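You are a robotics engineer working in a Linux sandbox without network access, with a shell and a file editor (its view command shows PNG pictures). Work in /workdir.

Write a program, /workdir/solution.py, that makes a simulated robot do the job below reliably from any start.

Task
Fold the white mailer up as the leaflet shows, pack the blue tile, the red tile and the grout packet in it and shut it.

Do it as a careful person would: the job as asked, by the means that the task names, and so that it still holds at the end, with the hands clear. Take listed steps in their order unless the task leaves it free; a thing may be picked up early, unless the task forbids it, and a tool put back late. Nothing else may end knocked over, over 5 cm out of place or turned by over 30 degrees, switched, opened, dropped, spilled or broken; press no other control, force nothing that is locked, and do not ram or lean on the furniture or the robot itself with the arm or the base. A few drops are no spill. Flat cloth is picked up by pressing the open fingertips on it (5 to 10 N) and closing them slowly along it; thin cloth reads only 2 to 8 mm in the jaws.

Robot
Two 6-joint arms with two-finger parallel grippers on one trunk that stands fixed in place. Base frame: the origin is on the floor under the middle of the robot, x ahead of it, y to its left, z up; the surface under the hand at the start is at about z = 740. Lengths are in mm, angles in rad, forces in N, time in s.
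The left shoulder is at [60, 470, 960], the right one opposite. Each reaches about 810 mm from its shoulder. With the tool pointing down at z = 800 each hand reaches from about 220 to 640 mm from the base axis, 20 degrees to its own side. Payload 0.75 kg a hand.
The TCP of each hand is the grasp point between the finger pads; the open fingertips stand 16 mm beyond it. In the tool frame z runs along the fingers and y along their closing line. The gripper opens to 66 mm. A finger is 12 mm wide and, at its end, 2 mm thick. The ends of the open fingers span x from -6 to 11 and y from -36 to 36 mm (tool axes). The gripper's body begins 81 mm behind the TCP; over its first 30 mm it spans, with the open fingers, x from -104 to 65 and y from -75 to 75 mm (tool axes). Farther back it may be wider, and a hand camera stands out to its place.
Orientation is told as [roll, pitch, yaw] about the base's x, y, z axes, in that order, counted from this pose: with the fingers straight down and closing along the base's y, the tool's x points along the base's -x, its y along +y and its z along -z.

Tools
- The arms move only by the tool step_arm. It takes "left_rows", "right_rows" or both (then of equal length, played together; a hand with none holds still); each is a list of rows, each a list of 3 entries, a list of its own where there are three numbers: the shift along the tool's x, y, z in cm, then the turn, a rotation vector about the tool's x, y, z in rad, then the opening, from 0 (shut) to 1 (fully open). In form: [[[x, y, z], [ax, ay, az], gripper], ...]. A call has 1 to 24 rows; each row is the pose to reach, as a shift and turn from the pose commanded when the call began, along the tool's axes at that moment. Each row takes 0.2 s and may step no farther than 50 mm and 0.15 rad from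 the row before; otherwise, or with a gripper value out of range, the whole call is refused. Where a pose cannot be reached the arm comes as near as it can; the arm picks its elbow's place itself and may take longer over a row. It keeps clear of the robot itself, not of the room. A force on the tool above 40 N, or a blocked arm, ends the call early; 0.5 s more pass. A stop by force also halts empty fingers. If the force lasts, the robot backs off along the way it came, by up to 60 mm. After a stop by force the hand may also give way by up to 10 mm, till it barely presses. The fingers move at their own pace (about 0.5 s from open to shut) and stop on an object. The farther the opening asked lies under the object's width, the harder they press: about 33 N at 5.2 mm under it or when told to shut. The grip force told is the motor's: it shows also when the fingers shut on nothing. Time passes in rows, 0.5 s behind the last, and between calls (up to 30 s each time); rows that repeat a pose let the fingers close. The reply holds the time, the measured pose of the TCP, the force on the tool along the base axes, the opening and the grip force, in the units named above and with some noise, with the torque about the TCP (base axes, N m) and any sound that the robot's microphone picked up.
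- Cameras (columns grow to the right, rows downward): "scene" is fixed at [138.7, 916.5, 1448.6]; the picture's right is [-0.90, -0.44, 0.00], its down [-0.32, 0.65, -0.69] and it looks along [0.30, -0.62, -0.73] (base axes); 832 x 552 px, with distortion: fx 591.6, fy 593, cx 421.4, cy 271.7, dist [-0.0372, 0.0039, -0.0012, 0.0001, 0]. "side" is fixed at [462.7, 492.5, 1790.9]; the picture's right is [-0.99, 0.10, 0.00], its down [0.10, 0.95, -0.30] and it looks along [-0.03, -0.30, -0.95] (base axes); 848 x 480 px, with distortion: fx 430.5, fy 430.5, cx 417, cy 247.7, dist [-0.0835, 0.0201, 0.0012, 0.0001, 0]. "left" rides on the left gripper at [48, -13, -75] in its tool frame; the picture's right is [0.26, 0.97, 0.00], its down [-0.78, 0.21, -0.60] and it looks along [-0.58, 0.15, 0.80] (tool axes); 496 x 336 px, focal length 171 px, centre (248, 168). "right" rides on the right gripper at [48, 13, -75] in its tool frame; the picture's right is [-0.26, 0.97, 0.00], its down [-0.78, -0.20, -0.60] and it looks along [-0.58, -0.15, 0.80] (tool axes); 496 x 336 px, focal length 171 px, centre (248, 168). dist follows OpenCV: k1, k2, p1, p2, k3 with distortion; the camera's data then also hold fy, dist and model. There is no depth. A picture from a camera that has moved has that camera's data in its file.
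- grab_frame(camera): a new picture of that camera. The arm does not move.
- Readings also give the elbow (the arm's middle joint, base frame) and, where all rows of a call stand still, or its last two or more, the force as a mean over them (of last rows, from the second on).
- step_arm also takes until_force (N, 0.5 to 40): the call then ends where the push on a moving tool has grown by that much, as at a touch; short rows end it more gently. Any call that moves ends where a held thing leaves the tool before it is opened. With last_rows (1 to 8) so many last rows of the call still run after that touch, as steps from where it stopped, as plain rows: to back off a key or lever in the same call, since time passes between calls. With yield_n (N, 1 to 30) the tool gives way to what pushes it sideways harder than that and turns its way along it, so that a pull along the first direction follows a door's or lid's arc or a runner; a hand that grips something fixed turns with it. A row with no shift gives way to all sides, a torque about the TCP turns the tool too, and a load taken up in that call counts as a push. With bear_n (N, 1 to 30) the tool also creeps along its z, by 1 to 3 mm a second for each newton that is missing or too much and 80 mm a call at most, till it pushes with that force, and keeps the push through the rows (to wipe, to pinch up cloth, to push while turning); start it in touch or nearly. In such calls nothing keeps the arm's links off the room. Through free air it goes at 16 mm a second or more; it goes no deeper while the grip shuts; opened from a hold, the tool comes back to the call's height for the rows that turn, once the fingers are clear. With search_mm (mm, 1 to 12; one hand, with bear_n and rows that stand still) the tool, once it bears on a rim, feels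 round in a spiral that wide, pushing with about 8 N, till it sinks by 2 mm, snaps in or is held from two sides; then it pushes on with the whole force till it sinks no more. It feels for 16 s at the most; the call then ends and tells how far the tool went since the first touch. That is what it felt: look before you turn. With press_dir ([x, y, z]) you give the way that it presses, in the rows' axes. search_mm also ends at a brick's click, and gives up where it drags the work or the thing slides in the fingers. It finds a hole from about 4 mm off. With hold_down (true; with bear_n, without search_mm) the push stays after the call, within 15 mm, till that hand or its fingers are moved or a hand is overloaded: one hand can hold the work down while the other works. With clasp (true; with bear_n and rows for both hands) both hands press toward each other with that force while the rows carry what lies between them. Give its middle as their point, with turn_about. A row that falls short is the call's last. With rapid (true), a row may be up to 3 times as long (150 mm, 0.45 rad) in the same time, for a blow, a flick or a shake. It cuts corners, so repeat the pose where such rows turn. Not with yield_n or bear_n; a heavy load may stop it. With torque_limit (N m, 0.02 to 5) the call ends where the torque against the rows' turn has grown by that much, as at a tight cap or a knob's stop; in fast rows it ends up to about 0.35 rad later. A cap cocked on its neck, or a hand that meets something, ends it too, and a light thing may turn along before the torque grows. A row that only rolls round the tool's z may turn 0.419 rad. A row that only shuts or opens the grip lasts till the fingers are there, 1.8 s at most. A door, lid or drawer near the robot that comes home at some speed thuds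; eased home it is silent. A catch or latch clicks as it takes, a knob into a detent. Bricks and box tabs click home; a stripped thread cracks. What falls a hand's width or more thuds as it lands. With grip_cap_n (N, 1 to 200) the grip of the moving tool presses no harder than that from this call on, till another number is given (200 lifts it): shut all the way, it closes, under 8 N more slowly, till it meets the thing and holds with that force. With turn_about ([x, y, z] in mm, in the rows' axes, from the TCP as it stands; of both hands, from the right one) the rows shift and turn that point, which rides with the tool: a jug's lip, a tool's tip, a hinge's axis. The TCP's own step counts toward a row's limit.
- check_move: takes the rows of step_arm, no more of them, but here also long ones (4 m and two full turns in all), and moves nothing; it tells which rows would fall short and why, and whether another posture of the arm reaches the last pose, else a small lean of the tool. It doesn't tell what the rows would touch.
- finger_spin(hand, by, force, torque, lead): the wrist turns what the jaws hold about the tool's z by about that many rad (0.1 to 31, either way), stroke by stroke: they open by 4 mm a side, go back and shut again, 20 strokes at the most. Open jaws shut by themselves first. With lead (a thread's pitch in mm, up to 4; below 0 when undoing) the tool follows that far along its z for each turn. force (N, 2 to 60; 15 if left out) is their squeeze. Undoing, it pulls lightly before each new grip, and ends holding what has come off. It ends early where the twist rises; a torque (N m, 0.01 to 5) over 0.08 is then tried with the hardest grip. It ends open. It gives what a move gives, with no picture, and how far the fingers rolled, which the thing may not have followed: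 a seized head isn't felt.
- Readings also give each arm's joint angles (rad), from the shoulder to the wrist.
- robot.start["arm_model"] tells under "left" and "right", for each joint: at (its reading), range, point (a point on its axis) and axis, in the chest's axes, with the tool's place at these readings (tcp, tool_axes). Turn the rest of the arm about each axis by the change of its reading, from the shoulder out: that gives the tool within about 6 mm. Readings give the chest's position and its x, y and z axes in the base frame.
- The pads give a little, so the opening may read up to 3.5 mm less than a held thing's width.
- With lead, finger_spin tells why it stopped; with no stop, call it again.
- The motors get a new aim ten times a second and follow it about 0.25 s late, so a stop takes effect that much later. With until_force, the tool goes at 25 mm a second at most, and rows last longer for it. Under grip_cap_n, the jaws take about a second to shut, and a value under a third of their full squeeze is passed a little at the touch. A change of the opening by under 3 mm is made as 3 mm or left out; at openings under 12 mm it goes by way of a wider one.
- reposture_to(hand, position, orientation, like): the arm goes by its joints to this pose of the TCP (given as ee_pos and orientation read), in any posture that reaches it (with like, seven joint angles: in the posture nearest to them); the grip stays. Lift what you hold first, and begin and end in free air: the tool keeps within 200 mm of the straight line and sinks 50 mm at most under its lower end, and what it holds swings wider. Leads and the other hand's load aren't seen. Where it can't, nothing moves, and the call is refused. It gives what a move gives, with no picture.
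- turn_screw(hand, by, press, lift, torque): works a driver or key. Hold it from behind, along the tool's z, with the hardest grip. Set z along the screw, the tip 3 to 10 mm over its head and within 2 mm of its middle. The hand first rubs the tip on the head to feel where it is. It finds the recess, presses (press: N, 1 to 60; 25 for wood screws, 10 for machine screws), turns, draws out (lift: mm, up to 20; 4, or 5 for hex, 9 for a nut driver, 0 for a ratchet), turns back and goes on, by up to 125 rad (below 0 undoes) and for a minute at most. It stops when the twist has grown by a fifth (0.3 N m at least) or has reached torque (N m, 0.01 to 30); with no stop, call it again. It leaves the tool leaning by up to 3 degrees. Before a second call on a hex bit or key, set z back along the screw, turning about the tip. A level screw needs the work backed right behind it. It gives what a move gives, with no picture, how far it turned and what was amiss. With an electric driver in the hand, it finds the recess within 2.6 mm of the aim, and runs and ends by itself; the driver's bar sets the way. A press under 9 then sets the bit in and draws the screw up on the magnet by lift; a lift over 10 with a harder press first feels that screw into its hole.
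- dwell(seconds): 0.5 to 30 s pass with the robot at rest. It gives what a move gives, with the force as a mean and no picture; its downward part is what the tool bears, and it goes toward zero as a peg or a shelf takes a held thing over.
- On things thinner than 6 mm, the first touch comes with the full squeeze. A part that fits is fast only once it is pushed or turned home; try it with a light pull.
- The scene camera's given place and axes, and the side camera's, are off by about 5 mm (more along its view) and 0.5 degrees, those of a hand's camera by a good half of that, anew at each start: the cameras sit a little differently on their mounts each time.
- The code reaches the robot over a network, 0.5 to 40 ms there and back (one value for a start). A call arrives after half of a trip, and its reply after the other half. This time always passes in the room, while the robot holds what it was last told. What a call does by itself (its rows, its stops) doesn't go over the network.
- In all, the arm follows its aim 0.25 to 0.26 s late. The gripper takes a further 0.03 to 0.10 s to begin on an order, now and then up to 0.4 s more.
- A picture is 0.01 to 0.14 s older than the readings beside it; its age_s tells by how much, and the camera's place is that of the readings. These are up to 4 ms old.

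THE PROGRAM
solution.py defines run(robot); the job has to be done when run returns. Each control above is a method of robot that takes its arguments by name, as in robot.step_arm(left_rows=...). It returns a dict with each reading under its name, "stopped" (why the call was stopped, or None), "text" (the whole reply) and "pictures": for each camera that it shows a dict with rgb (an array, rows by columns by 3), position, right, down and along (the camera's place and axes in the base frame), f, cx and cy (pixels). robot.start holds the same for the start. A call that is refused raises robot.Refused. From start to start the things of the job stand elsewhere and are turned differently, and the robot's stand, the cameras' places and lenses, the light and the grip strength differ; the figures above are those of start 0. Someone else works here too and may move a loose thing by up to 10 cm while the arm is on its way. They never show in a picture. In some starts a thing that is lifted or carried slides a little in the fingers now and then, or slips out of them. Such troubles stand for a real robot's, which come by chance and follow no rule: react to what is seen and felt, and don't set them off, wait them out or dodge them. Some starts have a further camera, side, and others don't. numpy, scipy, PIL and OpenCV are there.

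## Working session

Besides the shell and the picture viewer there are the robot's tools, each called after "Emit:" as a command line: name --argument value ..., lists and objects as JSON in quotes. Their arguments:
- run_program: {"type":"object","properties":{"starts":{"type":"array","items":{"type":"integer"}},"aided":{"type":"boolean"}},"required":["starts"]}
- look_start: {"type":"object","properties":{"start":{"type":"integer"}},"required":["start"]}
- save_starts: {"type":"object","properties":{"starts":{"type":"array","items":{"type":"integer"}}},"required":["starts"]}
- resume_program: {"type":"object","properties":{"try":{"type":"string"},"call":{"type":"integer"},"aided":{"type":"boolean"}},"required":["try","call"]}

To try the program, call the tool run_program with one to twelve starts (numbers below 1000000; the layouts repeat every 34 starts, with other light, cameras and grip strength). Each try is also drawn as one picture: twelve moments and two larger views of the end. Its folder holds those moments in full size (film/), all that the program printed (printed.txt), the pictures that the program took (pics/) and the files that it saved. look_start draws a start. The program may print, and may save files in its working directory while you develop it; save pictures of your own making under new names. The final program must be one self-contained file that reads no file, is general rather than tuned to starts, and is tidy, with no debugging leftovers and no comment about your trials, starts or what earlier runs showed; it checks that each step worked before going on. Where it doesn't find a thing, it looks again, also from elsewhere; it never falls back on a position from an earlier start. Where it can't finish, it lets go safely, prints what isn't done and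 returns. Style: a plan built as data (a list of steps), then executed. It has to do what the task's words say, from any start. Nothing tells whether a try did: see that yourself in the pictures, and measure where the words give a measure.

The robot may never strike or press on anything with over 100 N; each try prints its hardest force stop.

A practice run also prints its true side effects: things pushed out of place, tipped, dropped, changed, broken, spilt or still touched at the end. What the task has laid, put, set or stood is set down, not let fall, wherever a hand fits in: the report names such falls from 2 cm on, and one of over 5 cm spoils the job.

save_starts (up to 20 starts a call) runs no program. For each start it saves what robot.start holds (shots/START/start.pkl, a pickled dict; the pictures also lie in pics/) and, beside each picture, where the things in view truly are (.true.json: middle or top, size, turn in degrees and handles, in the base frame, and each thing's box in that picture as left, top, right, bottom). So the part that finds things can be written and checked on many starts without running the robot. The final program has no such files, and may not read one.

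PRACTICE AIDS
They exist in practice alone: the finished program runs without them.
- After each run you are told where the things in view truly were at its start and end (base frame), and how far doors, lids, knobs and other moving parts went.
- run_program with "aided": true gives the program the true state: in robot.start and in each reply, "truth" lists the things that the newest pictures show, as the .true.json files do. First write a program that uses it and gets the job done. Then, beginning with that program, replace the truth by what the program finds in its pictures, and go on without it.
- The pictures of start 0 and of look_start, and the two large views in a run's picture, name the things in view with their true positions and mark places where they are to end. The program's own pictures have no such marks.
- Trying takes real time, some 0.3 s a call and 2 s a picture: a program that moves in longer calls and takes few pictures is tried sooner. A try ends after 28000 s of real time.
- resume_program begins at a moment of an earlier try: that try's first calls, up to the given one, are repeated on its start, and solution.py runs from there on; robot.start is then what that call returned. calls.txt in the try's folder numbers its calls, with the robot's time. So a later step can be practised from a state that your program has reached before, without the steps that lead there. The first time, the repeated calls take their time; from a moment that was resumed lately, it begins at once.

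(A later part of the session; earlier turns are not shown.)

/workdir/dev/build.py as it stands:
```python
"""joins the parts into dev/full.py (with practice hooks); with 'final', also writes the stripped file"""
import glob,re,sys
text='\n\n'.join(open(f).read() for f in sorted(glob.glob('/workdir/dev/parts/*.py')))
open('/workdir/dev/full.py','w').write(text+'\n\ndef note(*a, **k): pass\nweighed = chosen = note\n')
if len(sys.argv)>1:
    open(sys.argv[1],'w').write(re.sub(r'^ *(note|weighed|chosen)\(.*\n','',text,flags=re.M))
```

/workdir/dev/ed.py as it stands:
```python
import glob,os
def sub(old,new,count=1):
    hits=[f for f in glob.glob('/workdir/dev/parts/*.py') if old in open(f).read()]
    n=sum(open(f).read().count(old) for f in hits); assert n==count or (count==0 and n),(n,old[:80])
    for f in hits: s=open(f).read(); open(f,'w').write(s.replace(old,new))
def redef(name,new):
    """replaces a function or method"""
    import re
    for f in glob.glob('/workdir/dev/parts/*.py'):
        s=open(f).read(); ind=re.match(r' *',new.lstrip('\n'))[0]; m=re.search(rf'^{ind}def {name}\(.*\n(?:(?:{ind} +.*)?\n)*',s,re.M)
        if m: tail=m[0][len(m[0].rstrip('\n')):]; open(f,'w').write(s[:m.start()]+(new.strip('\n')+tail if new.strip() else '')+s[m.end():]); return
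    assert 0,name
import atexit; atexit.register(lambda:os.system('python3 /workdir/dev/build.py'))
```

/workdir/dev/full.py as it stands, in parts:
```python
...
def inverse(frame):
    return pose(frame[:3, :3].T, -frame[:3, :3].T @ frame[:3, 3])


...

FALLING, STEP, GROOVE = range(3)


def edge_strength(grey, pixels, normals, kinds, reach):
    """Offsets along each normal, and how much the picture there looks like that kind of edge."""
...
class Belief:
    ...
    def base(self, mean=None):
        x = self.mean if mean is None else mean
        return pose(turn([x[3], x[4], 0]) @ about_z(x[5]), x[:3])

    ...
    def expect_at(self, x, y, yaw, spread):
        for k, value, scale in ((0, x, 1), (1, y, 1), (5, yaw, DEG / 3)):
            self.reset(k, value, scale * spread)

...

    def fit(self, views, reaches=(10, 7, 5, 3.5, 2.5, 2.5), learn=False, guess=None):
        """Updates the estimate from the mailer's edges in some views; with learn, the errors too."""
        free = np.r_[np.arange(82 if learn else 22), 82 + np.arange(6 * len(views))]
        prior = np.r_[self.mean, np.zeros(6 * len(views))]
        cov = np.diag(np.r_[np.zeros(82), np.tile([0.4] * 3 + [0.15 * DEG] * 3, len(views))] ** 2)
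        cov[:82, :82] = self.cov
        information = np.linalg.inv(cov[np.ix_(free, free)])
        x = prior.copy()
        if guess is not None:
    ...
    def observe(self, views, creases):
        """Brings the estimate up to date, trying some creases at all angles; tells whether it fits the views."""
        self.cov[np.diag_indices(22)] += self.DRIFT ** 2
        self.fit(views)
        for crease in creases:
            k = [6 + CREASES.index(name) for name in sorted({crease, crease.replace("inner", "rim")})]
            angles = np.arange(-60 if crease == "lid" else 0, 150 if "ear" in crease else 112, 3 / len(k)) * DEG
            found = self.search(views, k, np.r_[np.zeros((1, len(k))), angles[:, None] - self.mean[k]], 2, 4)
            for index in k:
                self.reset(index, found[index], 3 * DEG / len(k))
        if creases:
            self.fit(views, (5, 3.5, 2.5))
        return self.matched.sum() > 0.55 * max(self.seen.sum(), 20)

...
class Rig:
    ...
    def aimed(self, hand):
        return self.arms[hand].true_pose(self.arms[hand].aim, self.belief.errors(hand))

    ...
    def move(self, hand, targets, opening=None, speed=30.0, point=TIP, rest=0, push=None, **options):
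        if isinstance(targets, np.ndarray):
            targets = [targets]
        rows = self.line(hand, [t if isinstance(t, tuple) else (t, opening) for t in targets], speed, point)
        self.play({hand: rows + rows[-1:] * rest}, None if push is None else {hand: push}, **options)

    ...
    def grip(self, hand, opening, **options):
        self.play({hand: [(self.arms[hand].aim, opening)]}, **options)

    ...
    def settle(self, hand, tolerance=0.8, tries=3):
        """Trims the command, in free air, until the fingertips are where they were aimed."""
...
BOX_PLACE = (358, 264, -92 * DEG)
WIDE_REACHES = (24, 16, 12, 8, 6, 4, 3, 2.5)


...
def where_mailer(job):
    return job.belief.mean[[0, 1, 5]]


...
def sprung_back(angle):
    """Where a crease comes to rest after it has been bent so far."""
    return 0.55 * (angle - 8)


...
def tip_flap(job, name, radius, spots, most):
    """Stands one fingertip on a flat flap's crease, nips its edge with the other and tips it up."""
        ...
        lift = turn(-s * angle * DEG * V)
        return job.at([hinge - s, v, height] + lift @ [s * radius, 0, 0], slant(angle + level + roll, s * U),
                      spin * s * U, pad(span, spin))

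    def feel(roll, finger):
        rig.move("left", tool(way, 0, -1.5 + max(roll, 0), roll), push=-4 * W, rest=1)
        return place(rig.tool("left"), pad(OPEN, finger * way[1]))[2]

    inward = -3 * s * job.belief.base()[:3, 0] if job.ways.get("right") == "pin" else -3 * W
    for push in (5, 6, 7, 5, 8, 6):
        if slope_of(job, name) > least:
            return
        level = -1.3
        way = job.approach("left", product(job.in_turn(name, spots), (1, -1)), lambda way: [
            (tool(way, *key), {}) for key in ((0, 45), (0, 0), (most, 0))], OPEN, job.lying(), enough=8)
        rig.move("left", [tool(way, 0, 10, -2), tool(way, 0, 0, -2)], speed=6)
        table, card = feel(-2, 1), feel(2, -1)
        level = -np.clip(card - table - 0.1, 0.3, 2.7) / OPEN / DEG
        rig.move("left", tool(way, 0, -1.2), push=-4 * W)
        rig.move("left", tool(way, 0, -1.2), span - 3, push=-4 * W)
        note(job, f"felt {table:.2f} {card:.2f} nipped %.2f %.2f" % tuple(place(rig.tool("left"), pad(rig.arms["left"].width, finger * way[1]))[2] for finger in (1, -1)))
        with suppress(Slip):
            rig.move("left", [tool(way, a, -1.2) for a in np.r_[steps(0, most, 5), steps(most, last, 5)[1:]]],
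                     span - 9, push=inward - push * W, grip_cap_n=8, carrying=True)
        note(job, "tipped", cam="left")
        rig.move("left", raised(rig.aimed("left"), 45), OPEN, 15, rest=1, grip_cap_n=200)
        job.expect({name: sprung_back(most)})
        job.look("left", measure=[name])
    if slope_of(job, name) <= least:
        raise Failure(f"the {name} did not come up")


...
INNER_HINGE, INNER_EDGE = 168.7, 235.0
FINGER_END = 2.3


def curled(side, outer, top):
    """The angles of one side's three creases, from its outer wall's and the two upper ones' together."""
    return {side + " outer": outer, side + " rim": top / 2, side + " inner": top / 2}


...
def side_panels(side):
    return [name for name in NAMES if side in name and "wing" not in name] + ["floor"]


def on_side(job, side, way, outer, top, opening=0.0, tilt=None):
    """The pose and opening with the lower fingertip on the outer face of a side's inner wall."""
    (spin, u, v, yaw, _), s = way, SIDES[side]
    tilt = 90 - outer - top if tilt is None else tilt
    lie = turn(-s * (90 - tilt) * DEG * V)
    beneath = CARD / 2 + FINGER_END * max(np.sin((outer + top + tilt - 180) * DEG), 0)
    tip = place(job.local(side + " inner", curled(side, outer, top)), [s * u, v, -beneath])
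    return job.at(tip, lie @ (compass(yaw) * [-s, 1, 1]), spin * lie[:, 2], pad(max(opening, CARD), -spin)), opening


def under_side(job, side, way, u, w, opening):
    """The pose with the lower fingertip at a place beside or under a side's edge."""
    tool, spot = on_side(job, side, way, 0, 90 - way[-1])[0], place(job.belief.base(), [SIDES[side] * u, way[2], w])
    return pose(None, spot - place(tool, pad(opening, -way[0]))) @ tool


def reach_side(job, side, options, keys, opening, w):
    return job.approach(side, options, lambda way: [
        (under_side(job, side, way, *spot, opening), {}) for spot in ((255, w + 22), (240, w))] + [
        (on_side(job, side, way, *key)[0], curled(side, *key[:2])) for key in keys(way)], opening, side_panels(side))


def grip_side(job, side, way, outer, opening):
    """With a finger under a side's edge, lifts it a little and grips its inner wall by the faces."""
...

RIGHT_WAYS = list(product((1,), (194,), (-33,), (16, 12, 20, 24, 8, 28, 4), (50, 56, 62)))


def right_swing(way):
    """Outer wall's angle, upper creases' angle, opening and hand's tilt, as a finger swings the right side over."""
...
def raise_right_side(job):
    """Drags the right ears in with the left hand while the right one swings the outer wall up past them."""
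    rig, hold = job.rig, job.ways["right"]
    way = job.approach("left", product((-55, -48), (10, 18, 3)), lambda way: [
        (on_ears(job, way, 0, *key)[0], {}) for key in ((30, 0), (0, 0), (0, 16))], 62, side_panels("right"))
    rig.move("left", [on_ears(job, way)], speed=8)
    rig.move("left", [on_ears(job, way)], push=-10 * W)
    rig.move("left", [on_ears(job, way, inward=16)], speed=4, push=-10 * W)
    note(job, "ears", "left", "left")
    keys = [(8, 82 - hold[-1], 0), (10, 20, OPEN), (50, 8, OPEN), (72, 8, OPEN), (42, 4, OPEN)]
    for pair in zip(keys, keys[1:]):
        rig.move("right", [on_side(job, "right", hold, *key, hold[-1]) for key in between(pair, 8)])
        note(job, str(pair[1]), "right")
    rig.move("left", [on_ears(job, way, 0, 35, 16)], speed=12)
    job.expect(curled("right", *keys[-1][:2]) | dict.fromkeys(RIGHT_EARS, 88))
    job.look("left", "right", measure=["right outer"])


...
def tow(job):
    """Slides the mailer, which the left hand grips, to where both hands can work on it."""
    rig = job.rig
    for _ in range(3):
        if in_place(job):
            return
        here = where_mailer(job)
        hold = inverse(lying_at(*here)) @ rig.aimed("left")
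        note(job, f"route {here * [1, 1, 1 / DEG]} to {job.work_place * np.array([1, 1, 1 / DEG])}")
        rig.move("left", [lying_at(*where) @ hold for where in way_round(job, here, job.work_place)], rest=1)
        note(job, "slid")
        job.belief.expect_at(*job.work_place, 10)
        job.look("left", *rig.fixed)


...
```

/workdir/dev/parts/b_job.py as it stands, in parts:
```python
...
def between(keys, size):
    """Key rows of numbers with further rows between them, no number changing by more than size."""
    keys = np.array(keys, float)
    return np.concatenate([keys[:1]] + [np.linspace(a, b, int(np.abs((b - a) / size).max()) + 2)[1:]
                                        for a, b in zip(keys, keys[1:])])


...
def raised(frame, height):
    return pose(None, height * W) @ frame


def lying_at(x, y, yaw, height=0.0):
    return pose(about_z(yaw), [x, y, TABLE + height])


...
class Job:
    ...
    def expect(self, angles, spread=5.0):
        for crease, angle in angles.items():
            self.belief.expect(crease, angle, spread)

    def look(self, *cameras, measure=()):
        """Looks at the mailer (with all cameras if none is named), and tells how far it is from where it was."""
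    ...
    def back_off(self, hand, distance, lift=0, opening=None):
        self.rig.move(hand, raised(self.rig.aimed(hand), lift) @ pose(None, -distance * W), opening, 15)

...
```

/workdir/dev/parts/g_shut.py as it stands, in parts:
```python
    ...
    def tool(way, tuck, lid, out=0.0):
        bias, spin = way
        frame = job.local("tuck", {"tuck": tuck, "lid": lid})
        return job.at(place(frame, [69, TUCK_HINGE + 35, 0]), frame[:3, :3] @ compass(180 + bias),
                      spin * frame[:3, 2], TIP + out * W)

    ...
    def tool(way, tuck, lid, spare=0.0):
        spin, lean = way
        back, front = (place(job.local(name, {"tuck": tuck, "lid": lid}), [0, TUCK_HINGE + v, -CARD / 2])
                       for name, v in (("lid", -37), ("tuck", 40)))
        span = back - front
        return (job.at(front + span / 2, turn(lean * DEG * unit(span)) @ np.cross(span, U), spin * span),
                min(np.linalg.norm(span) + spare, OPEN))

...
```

```bash
cd /workdir; cp -r dev/parts dev/parts_069; S=20 N=30 ./last 69; S=16 N=20 ./last 69; S=32 N=4 ./last 69
```

```text
22:32
== 069_start20
57 felt 739.20 741.18 nipped 739.60 741.21 L [-121 78 0] miss [-0.2 0.1 -0.7] g 54.2 F [5 4 -2]
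59 tipped L [-116 80 12] miss [-1.6 -1.5 0.6] g 48.3 F [6 4 3] | x=418 y=199
61 LOST l 41/123 lbe:73 lbe~73/-0 d~-11,10 | x=425 y=193
64 look lrsi 651/682 lbe:-0 d~11,-10
66 look l 104/104
71 felt 739.02 741.08 nipped 739.53 741.25 L [-122 99 0] miss [0.5 0.8 -0.6] g 54.6 F [6 6 -2]
73 tipped L [-115 102 12] miss [-2. -1.8 0.8] g 48.6 F [8 5 4] | x=432 y=187
75 LOST l 38/99 lbe:20 lbe~20/-0 d~-17,10 | x=441 y=181 yaw=-57
78 look lrsi 645/678 lbe:-0 d~17,-10
80 look l 117/117
85 felt 739.33 741.40 nipped 739.87 741.50 L [-121 71 1] miss [-0.5 0.9 -1. ] g 54.6 F [5 4 -3] | x=444 y=177
87 tipped L [-115 73 12] miss [-2.4 -1.4 0.5] g 47.9 F [9 5 2] | x=448 y=175
89 LOST l 43/125 lbe:72 lbe~72/0 d~-16,10 | x=457 y=168 yaw=-54
92 look lrsi 648/668 lbe:-0 d~16,-10
94 look l 109/109
99 felt 739.15 741.37 nipped 739.26 741.12 L [-122 87 0] miss [0.5 1. -0.5] g 54.2 F [6 4 -3] | x=459
101 tipped L [-114 89 12] miss [-2.8 -1.2 0.8] g 47.9 F [9 6 5] | x=466 y=163
103 LOST l 43/122 lbe:72 lbe~72/0 d~-18,9 | x=476 y=157 yaw=-51
106 look lrsi 642/658 lbe:-0 d~18,-9
106 chose 0 None
108 look l 151/151
113 felt 739.19 741.23 nipped 739.29 741.02 L [-122 -88 0] miss [0.6 -0.4 -0.7] g 54.9 F [8 1 -1]
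115 tipped L [-114 -87 13] miss [-3. -0.6 0.3] g 49.3 F [10 1 2] | x=481 y=153
117 look l 141/181 lfe:123 lfe~123/0 d~-6,3 | x=486 y=149 yaw=-49
119 look l 165/202 lfe~122/0
125 under L [-58 -84 24] miss [0.3 -1.4 0.6] g 31.8 F [-20 1 4]
128 grip L [-72 -83 35] miss [0.3 -1.8 -0.6] g 0.0 F [20 -1 -6]
132 look lsi 652/659 lfe:-0 d~5,-3
132 PRINT Could not slide the mailer between the hands: the left front ear is not between the fingers @tow_by_ear:1866 < slide_mailer:1902
132 STOP
22:32
== 069_start16
57 tipped L [-117 -86 13] miss [-0.6 -1.8 -0.2] g 47.9 F [2 6 4]
59 look l 170/171 lfe:9 | lfe=9 x=451 y=344
61 look l 143/144
66 felt 739.55 741.44 nipped 740.18 741.82 L [-121 -78 1] miss [-0.1 -0.4 -1.6] g 54.4 F [2 5 -1]
68 tipped L [-117 -77 15] miss [0. -1.2 -2.1] g 52.7 F [3 3 12] | lfe=37
70 look l 167/167 lfe:23 | lfe=22 x=454 y=340
73 look l 254/258
77 under L [-122 -89 26] miss [0.9 -0.6 -0.4] g 31.6 F [-2 7 -8]
80 grip L [-122 -91 27] miss [-1.3 0.9 -0.6] g 1.4 F [1 -5 7] | lfe=36 y=334 yaw=-75
84 look lsi 661/673 lfe:77 | lfe=77
84 route [454.8 339.1 -75.1] to [350. 280. -94.]
85 slid L [-99 -152 46] miss [-1.7 -11.6 -6.4] g 0.7 F [2 11 11] | lfe=79 x=362 y=284 yaw=-94
88 look lsi 714/721
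88 route [362.9 288.6 -93.4] to [350. 280. -94.]
89 slid L [-94 -96 46] miss [2.5 -13.7 -6.4] g 0.7 F [-4 10 14] | x=351 y=277
92 look lsi 706/718
98 look lsi 721/730 | lfe=42 x=334 y=268 yaw=-97
98 MARK slide_mailer t=133 real 115
98 PRINT Could not slide the mailer between the hands: it did not come out as it should @
98 STOP
22:32
== 069_start32
207 look l 68/68 li:9 | li=8
207 chose 0 None
207 PRINT Could not crease the left side: the left hand has no room to work @roomiest:1139 < approach:1146 < reach_side:1595 < crease_left_side:1616
207 STOP
```

```bash
cd /workdir; for d in runs/068_* runs/069_*; do echo "== ${d#runs/}"; awk '/MARK slide_mailer/{exit} /tipped|slid/{print}' $d/log.txt | sed -E 's/  +/ /g; s/\[ /[/g' | cut -c1-120 | head -6; done
```

```text
== 068_start18
57 tipped L [-118 -87 14] miss [1.1 -0.8 -1.4] g 53.7 F [-2 -5 7] | lfe=27
75 slid L [16 -101 43] miss [4.1 -3.9 -3.7] g 0.9 F [-5 7 4] | lfe=80 x=351 y=292 yaw=-94
79 slid L [-95 -94 42] miss [2.6 -5.3 -3.6] g 0.9 F [-1 9 4] | x=346 y=286
== 068_start20
45 tipped L [-116 90 12] miss [-1.5 -2.1 0.8] g 48.6 F [6 6 2] | x=404 y=213
59 tipped L [-116 80 13] miss [-1.5 -1.6 0.2] g 49.0 F [7 5 3] | x=417 y=201
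73 tipped L [-116 103 14] miss [-1.7 -2.7 -1.4] g 50.0 F [7 6 7] | lbe=26 x=429 y=191
91 slid L [-130 107 41] miss [-1.6 0.6 -1. ] g 0.7 F [-2 -3 3] | x=356 y=259 yaw=-94
== 068_start21
44 tipped L [-116 -86 13] miss [-1.4 -1.9 -0. ] g 49.8 F [0 5 2] | lfe=9
61 slid L [-89 -140 43] miss [2.6 -3.4 -3.7] g 0.8 F [-6 6 5] | x=357 y=262 yaw=-95
65 slid L [-99 -92 42] miss [1.7 -5. -3.4] g 0.8 F [-2 7 3] | 
== 068_start3
45 tipped L [-120 88 14] miss [2.7 -0.1 -1.5] g 54.2 F [1 6 6] | lbe=28
64 slid L [-195 67 41] miss [-3.3 -1.4 -1.4] g 1.0 F [-2 9 -1] | x=348 y=254 yaw=-94
== 068_start32
49 tipped L [-119 -87 14] miss [1.5 -0.9 -1.6] g 54.1 F [-2 2 12] | lfe=28
66 slid L [-86 -108 43] miss [1.2 -8.1 -3.8] g 1.0 F [-3 8 8] | x=368 y=278 yaw=-94
70 slid L [-97 -96 43] miss [0.8 -7.8 -3.6] g 1.0 F [-2 9 6] | x=361 y=275
== 068_start5
45 tipped L [-119 -87 15] miss [1.2 -0.7 -1.7] g 53.0 F [0 4 9] | lfe=27
61 slid L [-146 -107 43] miss [-5. -3.3 -3.8] g 0.8 F [4 7 2] | x=361 y=258 yaw=-94
== 069_start1
47 tipped L [-117 -88 13] miss [0.9 2.8 5.3] g 47.9 F [2 4 -8] | lfe=13
65 slid L [-58 -112 43] miss [2.5 -5.6 -3.6] g 0.7 F [-2 7 8] | lfe=80 x=362 y=264 yaw=-94
69 slid L [-94 -95 43] miss [2. -5.3 -3.7] g 0.7 F [-3 7 7] | x=356 y=258
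== 069_start16
57 tipped L [-117 -86 13] miss [-0.6 -1.8 -0.2] g 47.9 F [2 6 4] | 
68 tipped L [-117 -77 15] miss [0. -1.2 -2.1] g 52.7 F [3 3 12] | lfe=37
85 slid L [-99 -152 46] miss [-1.7 -11.6 -6.4] g 0.7 F [2 11 11] | lfe=79 x=362 y=284 yaw=-94
89 slid L [-94 -96 46] miss [2.5 -13.7 -6.4] g 0.7 F [-4 10 14] | x=351 y=277
== 069_start20
45 tipped L [-115 90 12] miss [-2.5 -1.9 0.5] g 48.3 F [7 7 3] | x=406 y=211
59 tipped L [-116 80 12] miss [-1.6 -1.5 0.6] g 48.3 F [6 4 3] | x=418 y=199
73 tipped L [-115 102 12] miss [-2. -1.8 0.8] g 48.6 F [8 5 4] | x=432 y=187
87 tipped L [-115 73 12] miss [-2.4 -1.4 0.5] g 47.9 F [9 5 2] | x=448 y=175
101 tipped L [-114 89 12] miss [-2.8 -1.2 0.8] g 47.9 F [9 6 5] | x=466 y=163
115 tipped L [-114 -87 13] miss [-3. -0.6 0.3] g 49.3 F [10 1 2] | x=481 y=153
== 069_start21
44 tipped L [-116 -87 13] miss [-1.7 -1.2 0.3] g 48.5 F [0 6 1] | 
55 tipped L [-117 -78 12] miss [-0.4 0.4 0.4] g 48.8 F [-1 7 0] | 
66 tipped L [-120 -99 15] miss [2.5 -0.8 -1.6] g 54.0 F [-3 3 6] | lfe=27
82 slid L [-106 -133 44] miss [4.7 -6.3 -5. ] g 0.8 F [-5 9 8] | lfe=79 x=360 y=264 yaw=-95
86 slid L [-98 -91 44] miss [2.3 -8.6 -5. ] g 0.8 F [-1 8 7] | x=357
== 069_start32
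49 tipped L [-119 -87 14] miss [1.2 -1. -1.6] g 54.7 F [-2 0 13] | lfe=27
66 slid L [-90 -113 43] miss [1. -8.1 -3.6] g 1.0 F [-2 9 6] | x=365 y=284 yaw=-93
70 slid L [-98 -97 42] miss [0.2 -7.6 -3.6] g 1.0 F [-2 9 6] | x=357 y=281
== 069_start5
45 tipped L [-118 -87 15] miss [1.1 -0.8 -2. ] g 53.0 F [1 1 10] | lfe=27
61 slid L [-149 -104 43] miss [-5.5 -5.5 -4. ] g 1.2 F [4 7 3] | x=364 y=259
65 slid L [-106 -91 44] miss [-4. -5.5 -4.5] g 1.2 F [4 6 5] | x=358 y=262 yaw=-94
```

```bash
cd /workdir/dev; grep -hE "swung|lo:" ../runs/069_start{1,5,21}/log.txt | sed -E 's/  +/ /g' | cut -c1-140; grep -hE "rolled|squeezed|rocked|seated|click" ../runs/069_start{1,5,21}/log.txt | sed -E 's/ L \[.*\|//; s/  +/ /g; s/(rbe|rfe|x|y|yaw|lfe|lbe|L)=-?[0-9]+ ?//g' | tr '\n' ';' | cut -c1-1500; echo; W=-99 STOP=crease_left python3 redo.py 69:32 200 2>&1 | tail -9 | cut -c1-260
```

```text
203 swung L [-21 0 78] miss [ 1.4 -0.4 -1. ] g 0.7 F [-8 -5 4] | lo=129 lfe=132 lbe=132 lr=5 li=13
205 swung L [-143 0 100] miss [ 0.5 0.3 -0.2] g 0.7 F [1 2 1] | lo=58 lfe=74 lbe=73 lr=1 li=9
211 look lrsi 852/886 lo:60 li:4 | ro=-0 tilt=0
250 look lrsi 650/732 F:91 B:91 lo:55 | lbe=89
197 swung L [-20 0 77] miss [ 1. 0.5 -0.2] g 0.8 F [-8 -7 4] | lfe=132 lo=129 lr=6 li=12 lbe=132
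199 swung L [-141 0 101] miss [-0.9 0.4 -1. ] g 0.8 F [0 3 3] | lfe=75 lo=60 lr=1 li=8 lbe=74
205 look lrsi 993/1036 lo:61 li:3 | ro=-0 tilt=0
241 look lrsi 599/647 F:91 B:92 lo:55 | lbe=89
255 swung L [-21 0 78] miss [ 1.5 0.4 -1.1] g 0.8 F [-8 -4 3] | lbe=130 lo=127 lr=8 lfe=130 li=12
257 swung L [-143 0 101] miss [ 0.8 0. -1.2] g 0.8 F [0 1 3] | lbe=72 lo=58 lr=3 lfe=73 li=8
263 look lrsi 1191/1216 lo:59 li:3 | ro=-0 lr=1 li=6 tilt=0
301 look lrsi 748/783 F:91 B:91 lo:53 | lbe=88
267 rolled lo=90 lr=103 li=59;269 squeezed lr=78 li=102;271 rocked lr=87 li=93; > 272 heard: click, click;273 seated ;343 rolled rr=100 ri=62;345 squeezed rr=74 ri=106 tilt=6;347 rocked rr=78 ri=103 tilt=1; > 348 heard: click, click;349 seated rr=88 ri=92 ;258 rolled lo=90 lr=103 li=59;260 squeezed lr=80 li=100; > 261 heard: click, click;262 rocked lr=87 li=93 ;332 rolled ri=64 rr=101;334 squeezed ri=107 rr=73 tilt=6;336 rocked ri=104 rr=77 tilt=1; > 337 heard: click, click;338 seated ri=92 rr=88 ;318 rolled lo=90 lr=103 li=59;320 squeezed lr=70 li=110 ;322 rocked lr=78 li=102; > 323 heard: click, click;324 seated lr=88 li=92;395 rolled rr=100 ri=62;397 squeezed rr=78 ri=103 tilt=6;399 rocked rr=81 ri=99 tilt=0; > 400 heard: click, click;401 seated rr=88 ri=92 ;

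185 pin_blank
(0, 1) 21 [54 20 15] (-109, 43, 50, [-40, -62, -54]) q5 [0.6 0.5 0.7]
(1, 205, 0, 0, 50) no posture 1.66 [-0.6 -0.7 -0.7 -0.7 -0.5 -0.1  0.3  0.5  0.6  0.5  0.2 -0.4] [1.2 1.2 1.2 1.2 0.9 0.8 1.  1.3 1.6 1.2 0.9 0.9] [-2.  -2.  -2.  -2.  -2.4 -3.1 -3.7 -4.1 -4.2 -4.  -3.5 -2.7]
(1, 205, 0, 15, 50) no posture 1.85 [-0.9 -0.9 -1.  -1.  -0.8 -0.1  0.6  0.7  0.8  0.7  0.4 -0.6] [1.1 1.  1.  1.  0.7 0.5 0.7 1.1 1.4 1.  0.6 0.6] [-1.8 -1.7 -1.7 -1.8 -2.1 -3.1 -4.  -4.3 -4.4 -4.3 -3.8 -2.5]
(1, 205, 0, -15, 50) no posture 1.48 [-0.5 -0.5 -0.5 -0.5 -0.4 -0.1  0.2  0.4  0.5  0.3  0.1 -0.3] [1.4 1.4 1.3 1.4 1.2 1.1 1.2 1.5 1.8 1.4 1.2 1.1] [-2.2 -2.1 -2.2 -2.2 -2.6 -3.1 -3.6 -4.  -4.2 -3.9 -3.4 -2.8]
(-1, 205, 0, 0, 50) 18 [ 41  19  41  60  60  60  60  60 -16  60  60  60] (191, 1, 179, [1, -24, -217]) q5 [1.2 1.2 1.2 1.2 0.9 0.8 1.  1.3 1.6 1.2 0.9 0.9]
(-1, 205, 0, 15, 50) 17 [ 40  18  40  59  60  60  60  60 -10  60  60  60] (184, -25, 166, [-29, -31, -203]) q5 [1.1 1.  1.  1.  0.7 0.5 0.7 1.1 1.4 1.  0.6 0.6]
(-1, 205, 0, -15, 50) 20 [39 17 39 57 60 60 60 60 -2 60 60 60] (183, 27, 166, [33, -31, -203]) q5 [1.4 1.4 1.3 1.4 1.2 1.1 1.2 1.5 1.8 1.4 1.2 1.1]
Could not crease the left side: the left hand has no room to work
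```

```bash
cd /workdir/dev; python3 - <<'E'
from ed import *
sub('''    inward = -3 * s * job.belief.base()[:3, 0] if job.ways.get("right") == "pin" else -3 * W
''','''    pinned = job.ways.get("right") == "pin"
    inward = -3 * s * job.belief.base()[:3, 0] if pinned else -9 * W
''')
sub('''        rig.move("left", tool(way, 0, -1.2), span - 3, push=-4 * W)
''','''        for force in (-4 * W, inward - push * W):
            rig.move("left", tool(way, 0, -1.2), span - 3, push=force)
''')
sub('''        job.expect({name: sprung_back(most)})
        job.look("left", measure=[name])''','''        job.expect({name: sprung_back(most)})
        job.belief.expect_at(*where_mailer(job), 2 if pinned else 12)
        job.look("left", *rig.fixed[:0 if pinned else 1], measure=[name])''')
sub('''        self.fit(views)
        for crease in creases:''','''        self.fit(views, WIDE_REACHES if self.cov[0, 0] > 50 else REACHES)
        for crease in creases:''')
sub("reaches=(10, 7, 5, 3.5, 2.5, 2.5), learn","reaches=REACHES, learn")
sub("WIDE_REACHES = (24, 16, 12, 8, 6, 4, 3, 2.5)\n","")
sub("FALLING, STEP, GROOVE = range(3)\n","FALLING, STEP, GROOVE = range(3)\n# How far from an expected edge, in pixels, a fit looks in one round after another.\nREACHES, WIDE_REACHES = (10, 7, 5, 3.5, 2.5, 2.5), (24, 16, 12, 8, 6, 4, 3, 2.5)\n")
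sub('hold = inverse(lying_at(*here)) @ rig.aimed("left")','hold = inverse(lying_at(*here)) @ raised(rig.tool("left"), 0.7)')
redef('crease_left_side','''
def left_swing(way):
    """The outer wall's and the upper creases' angles as the left side is swung over and let back."""
    return [(12, 28), (28, 12), (way.most, 20), (sprung_back(way.most) - 4, 8)]


def crease_left_side(job):
    """Swings the left side over once, so that it rests steeply enough to shove the ears in."""
    rig = job.rig
    tip_flap(job, "left inner", INNER_EDGE - INNER_HINGE, (0, -10, 10), 30)
    way = reach_side(job, "left", LEFT_HOLDS, lambda way: np.linspace(*left_swing(way)[1:3], 6), 40, 3)
    keys = left_swing(way)
    rig.move("left", under_side(job, "left", way, 245, 3.3, 40), speed=8, rest=1)
    rig.settle("left")
    rig.move("left", [under_side(job, "left", way, *spot, 40) for spot in ((230, 3.3), (215, 10))], speed=5)
    grip_side(job, "left", way, keys[0][0], 40)
    rig.move("left", [on_side(job, "left", way, *key) for key in between(keys, 6)])
    rig.grip("left", 24)
    job.back_off("left", 45)
    job.expect(curled("left", *keys[-1]))
    job.look(measure=["left outer", "left inner"])
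''')
sub('''FINGER_END = 2.3
''','''FINGER_END = 2.3
# A hold on a side: which finger is below, its spot on the blank, the hand's yaw and tilt, and how far the wall goes.
Hold = namedtuple("Hold", "spin u v yaw tilt most")
LEFT_HOLDS = [Hold(spin, 205, 0, yaw, 50, most) for most in (128, 121, 114) for yaw in (0, -15, -25) for spin in (-1, 1)]
RIGHT_HOLDS = [Hold(1, 194, -33, yaw, tilt, 90) for yaw in (16, 12, 20, 24, 8, 28, 4) for tilt in (50, 56, 62)]
''')
sub('''RIGHT_WAYS = list(product((1,), (194,), (-33,), (16, 12, 20, 24, 8, 28, 4), (50, 56, 62)))


''','')
sub('RIGHT_WAYS','RIGHT_HOLDS',2)
sub("(spin, u, v, yaw, _), s = way","(spin, u, v, yaw, *_), s = way")
sub("way[-1]","way.tilt",0); sub("hold[-1]","hold.tilt",0)
sub('''for key in keys(way)], opening, side_panels(side))''','''for key in keys(way)],
        opening, side_panels(side), enough=8 if side == "left" else 20)''')
E
grep -n "way.tilt\|hold.tilt" parts/*.py | cut -c1-60; STOP=crease_left python3 redo.py 69:32 200 2>&1 | tail -3; STOP=crease_left python3 dry.py "(18,26)"; ../last 69 | grep -c .; for s in 1 5 21; do S=$s N=500 G="LOST|chose|>|~.*~.*~" X="click" C=150 ../last 69 | tail -n +2 | tail -8; done
```

```text
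parts/e_sides.py:36:    tool, spot = on_side(job, side, way,
parts/e_sides.py:49:    rig, top = job.rig, 90 - way.tilt - 
parts/e_sides.py:181:    tilt = way.tilt
parts/e_sides.py:211:    keys = [(8, 82 - hold.tilt, 0), (10
parts/e_sides.py:213:        rig.move("right", [on_side(job,
parts/e_sides.py:229:        return [(outer, top, OPEN, hold
9 chose 19 Hold(spin=-1, u=205, v=0, yaw=0, tilt=50, most=121)
22 MARK crease_left_side t=331 real 0
185 pin_blank
18 t=317 (7s) !shove [  30. -106.]
26 t=338 (7s) !shove [ -2. -65.]
79
== 069_start1
 > 44 stopped in row 17 (left hand): the held thing left the tool; the commanded pose is now the measured one
== 069_start5
187 chose 2 (-1, 205, 0, 0, 50)
 > 533 stopped in row 1 (left hand): the held thing left the tool; the commanded pose is now the measured one
== 069_start21
241 chose 3 (-1, 205, 0, 15, 50)
```

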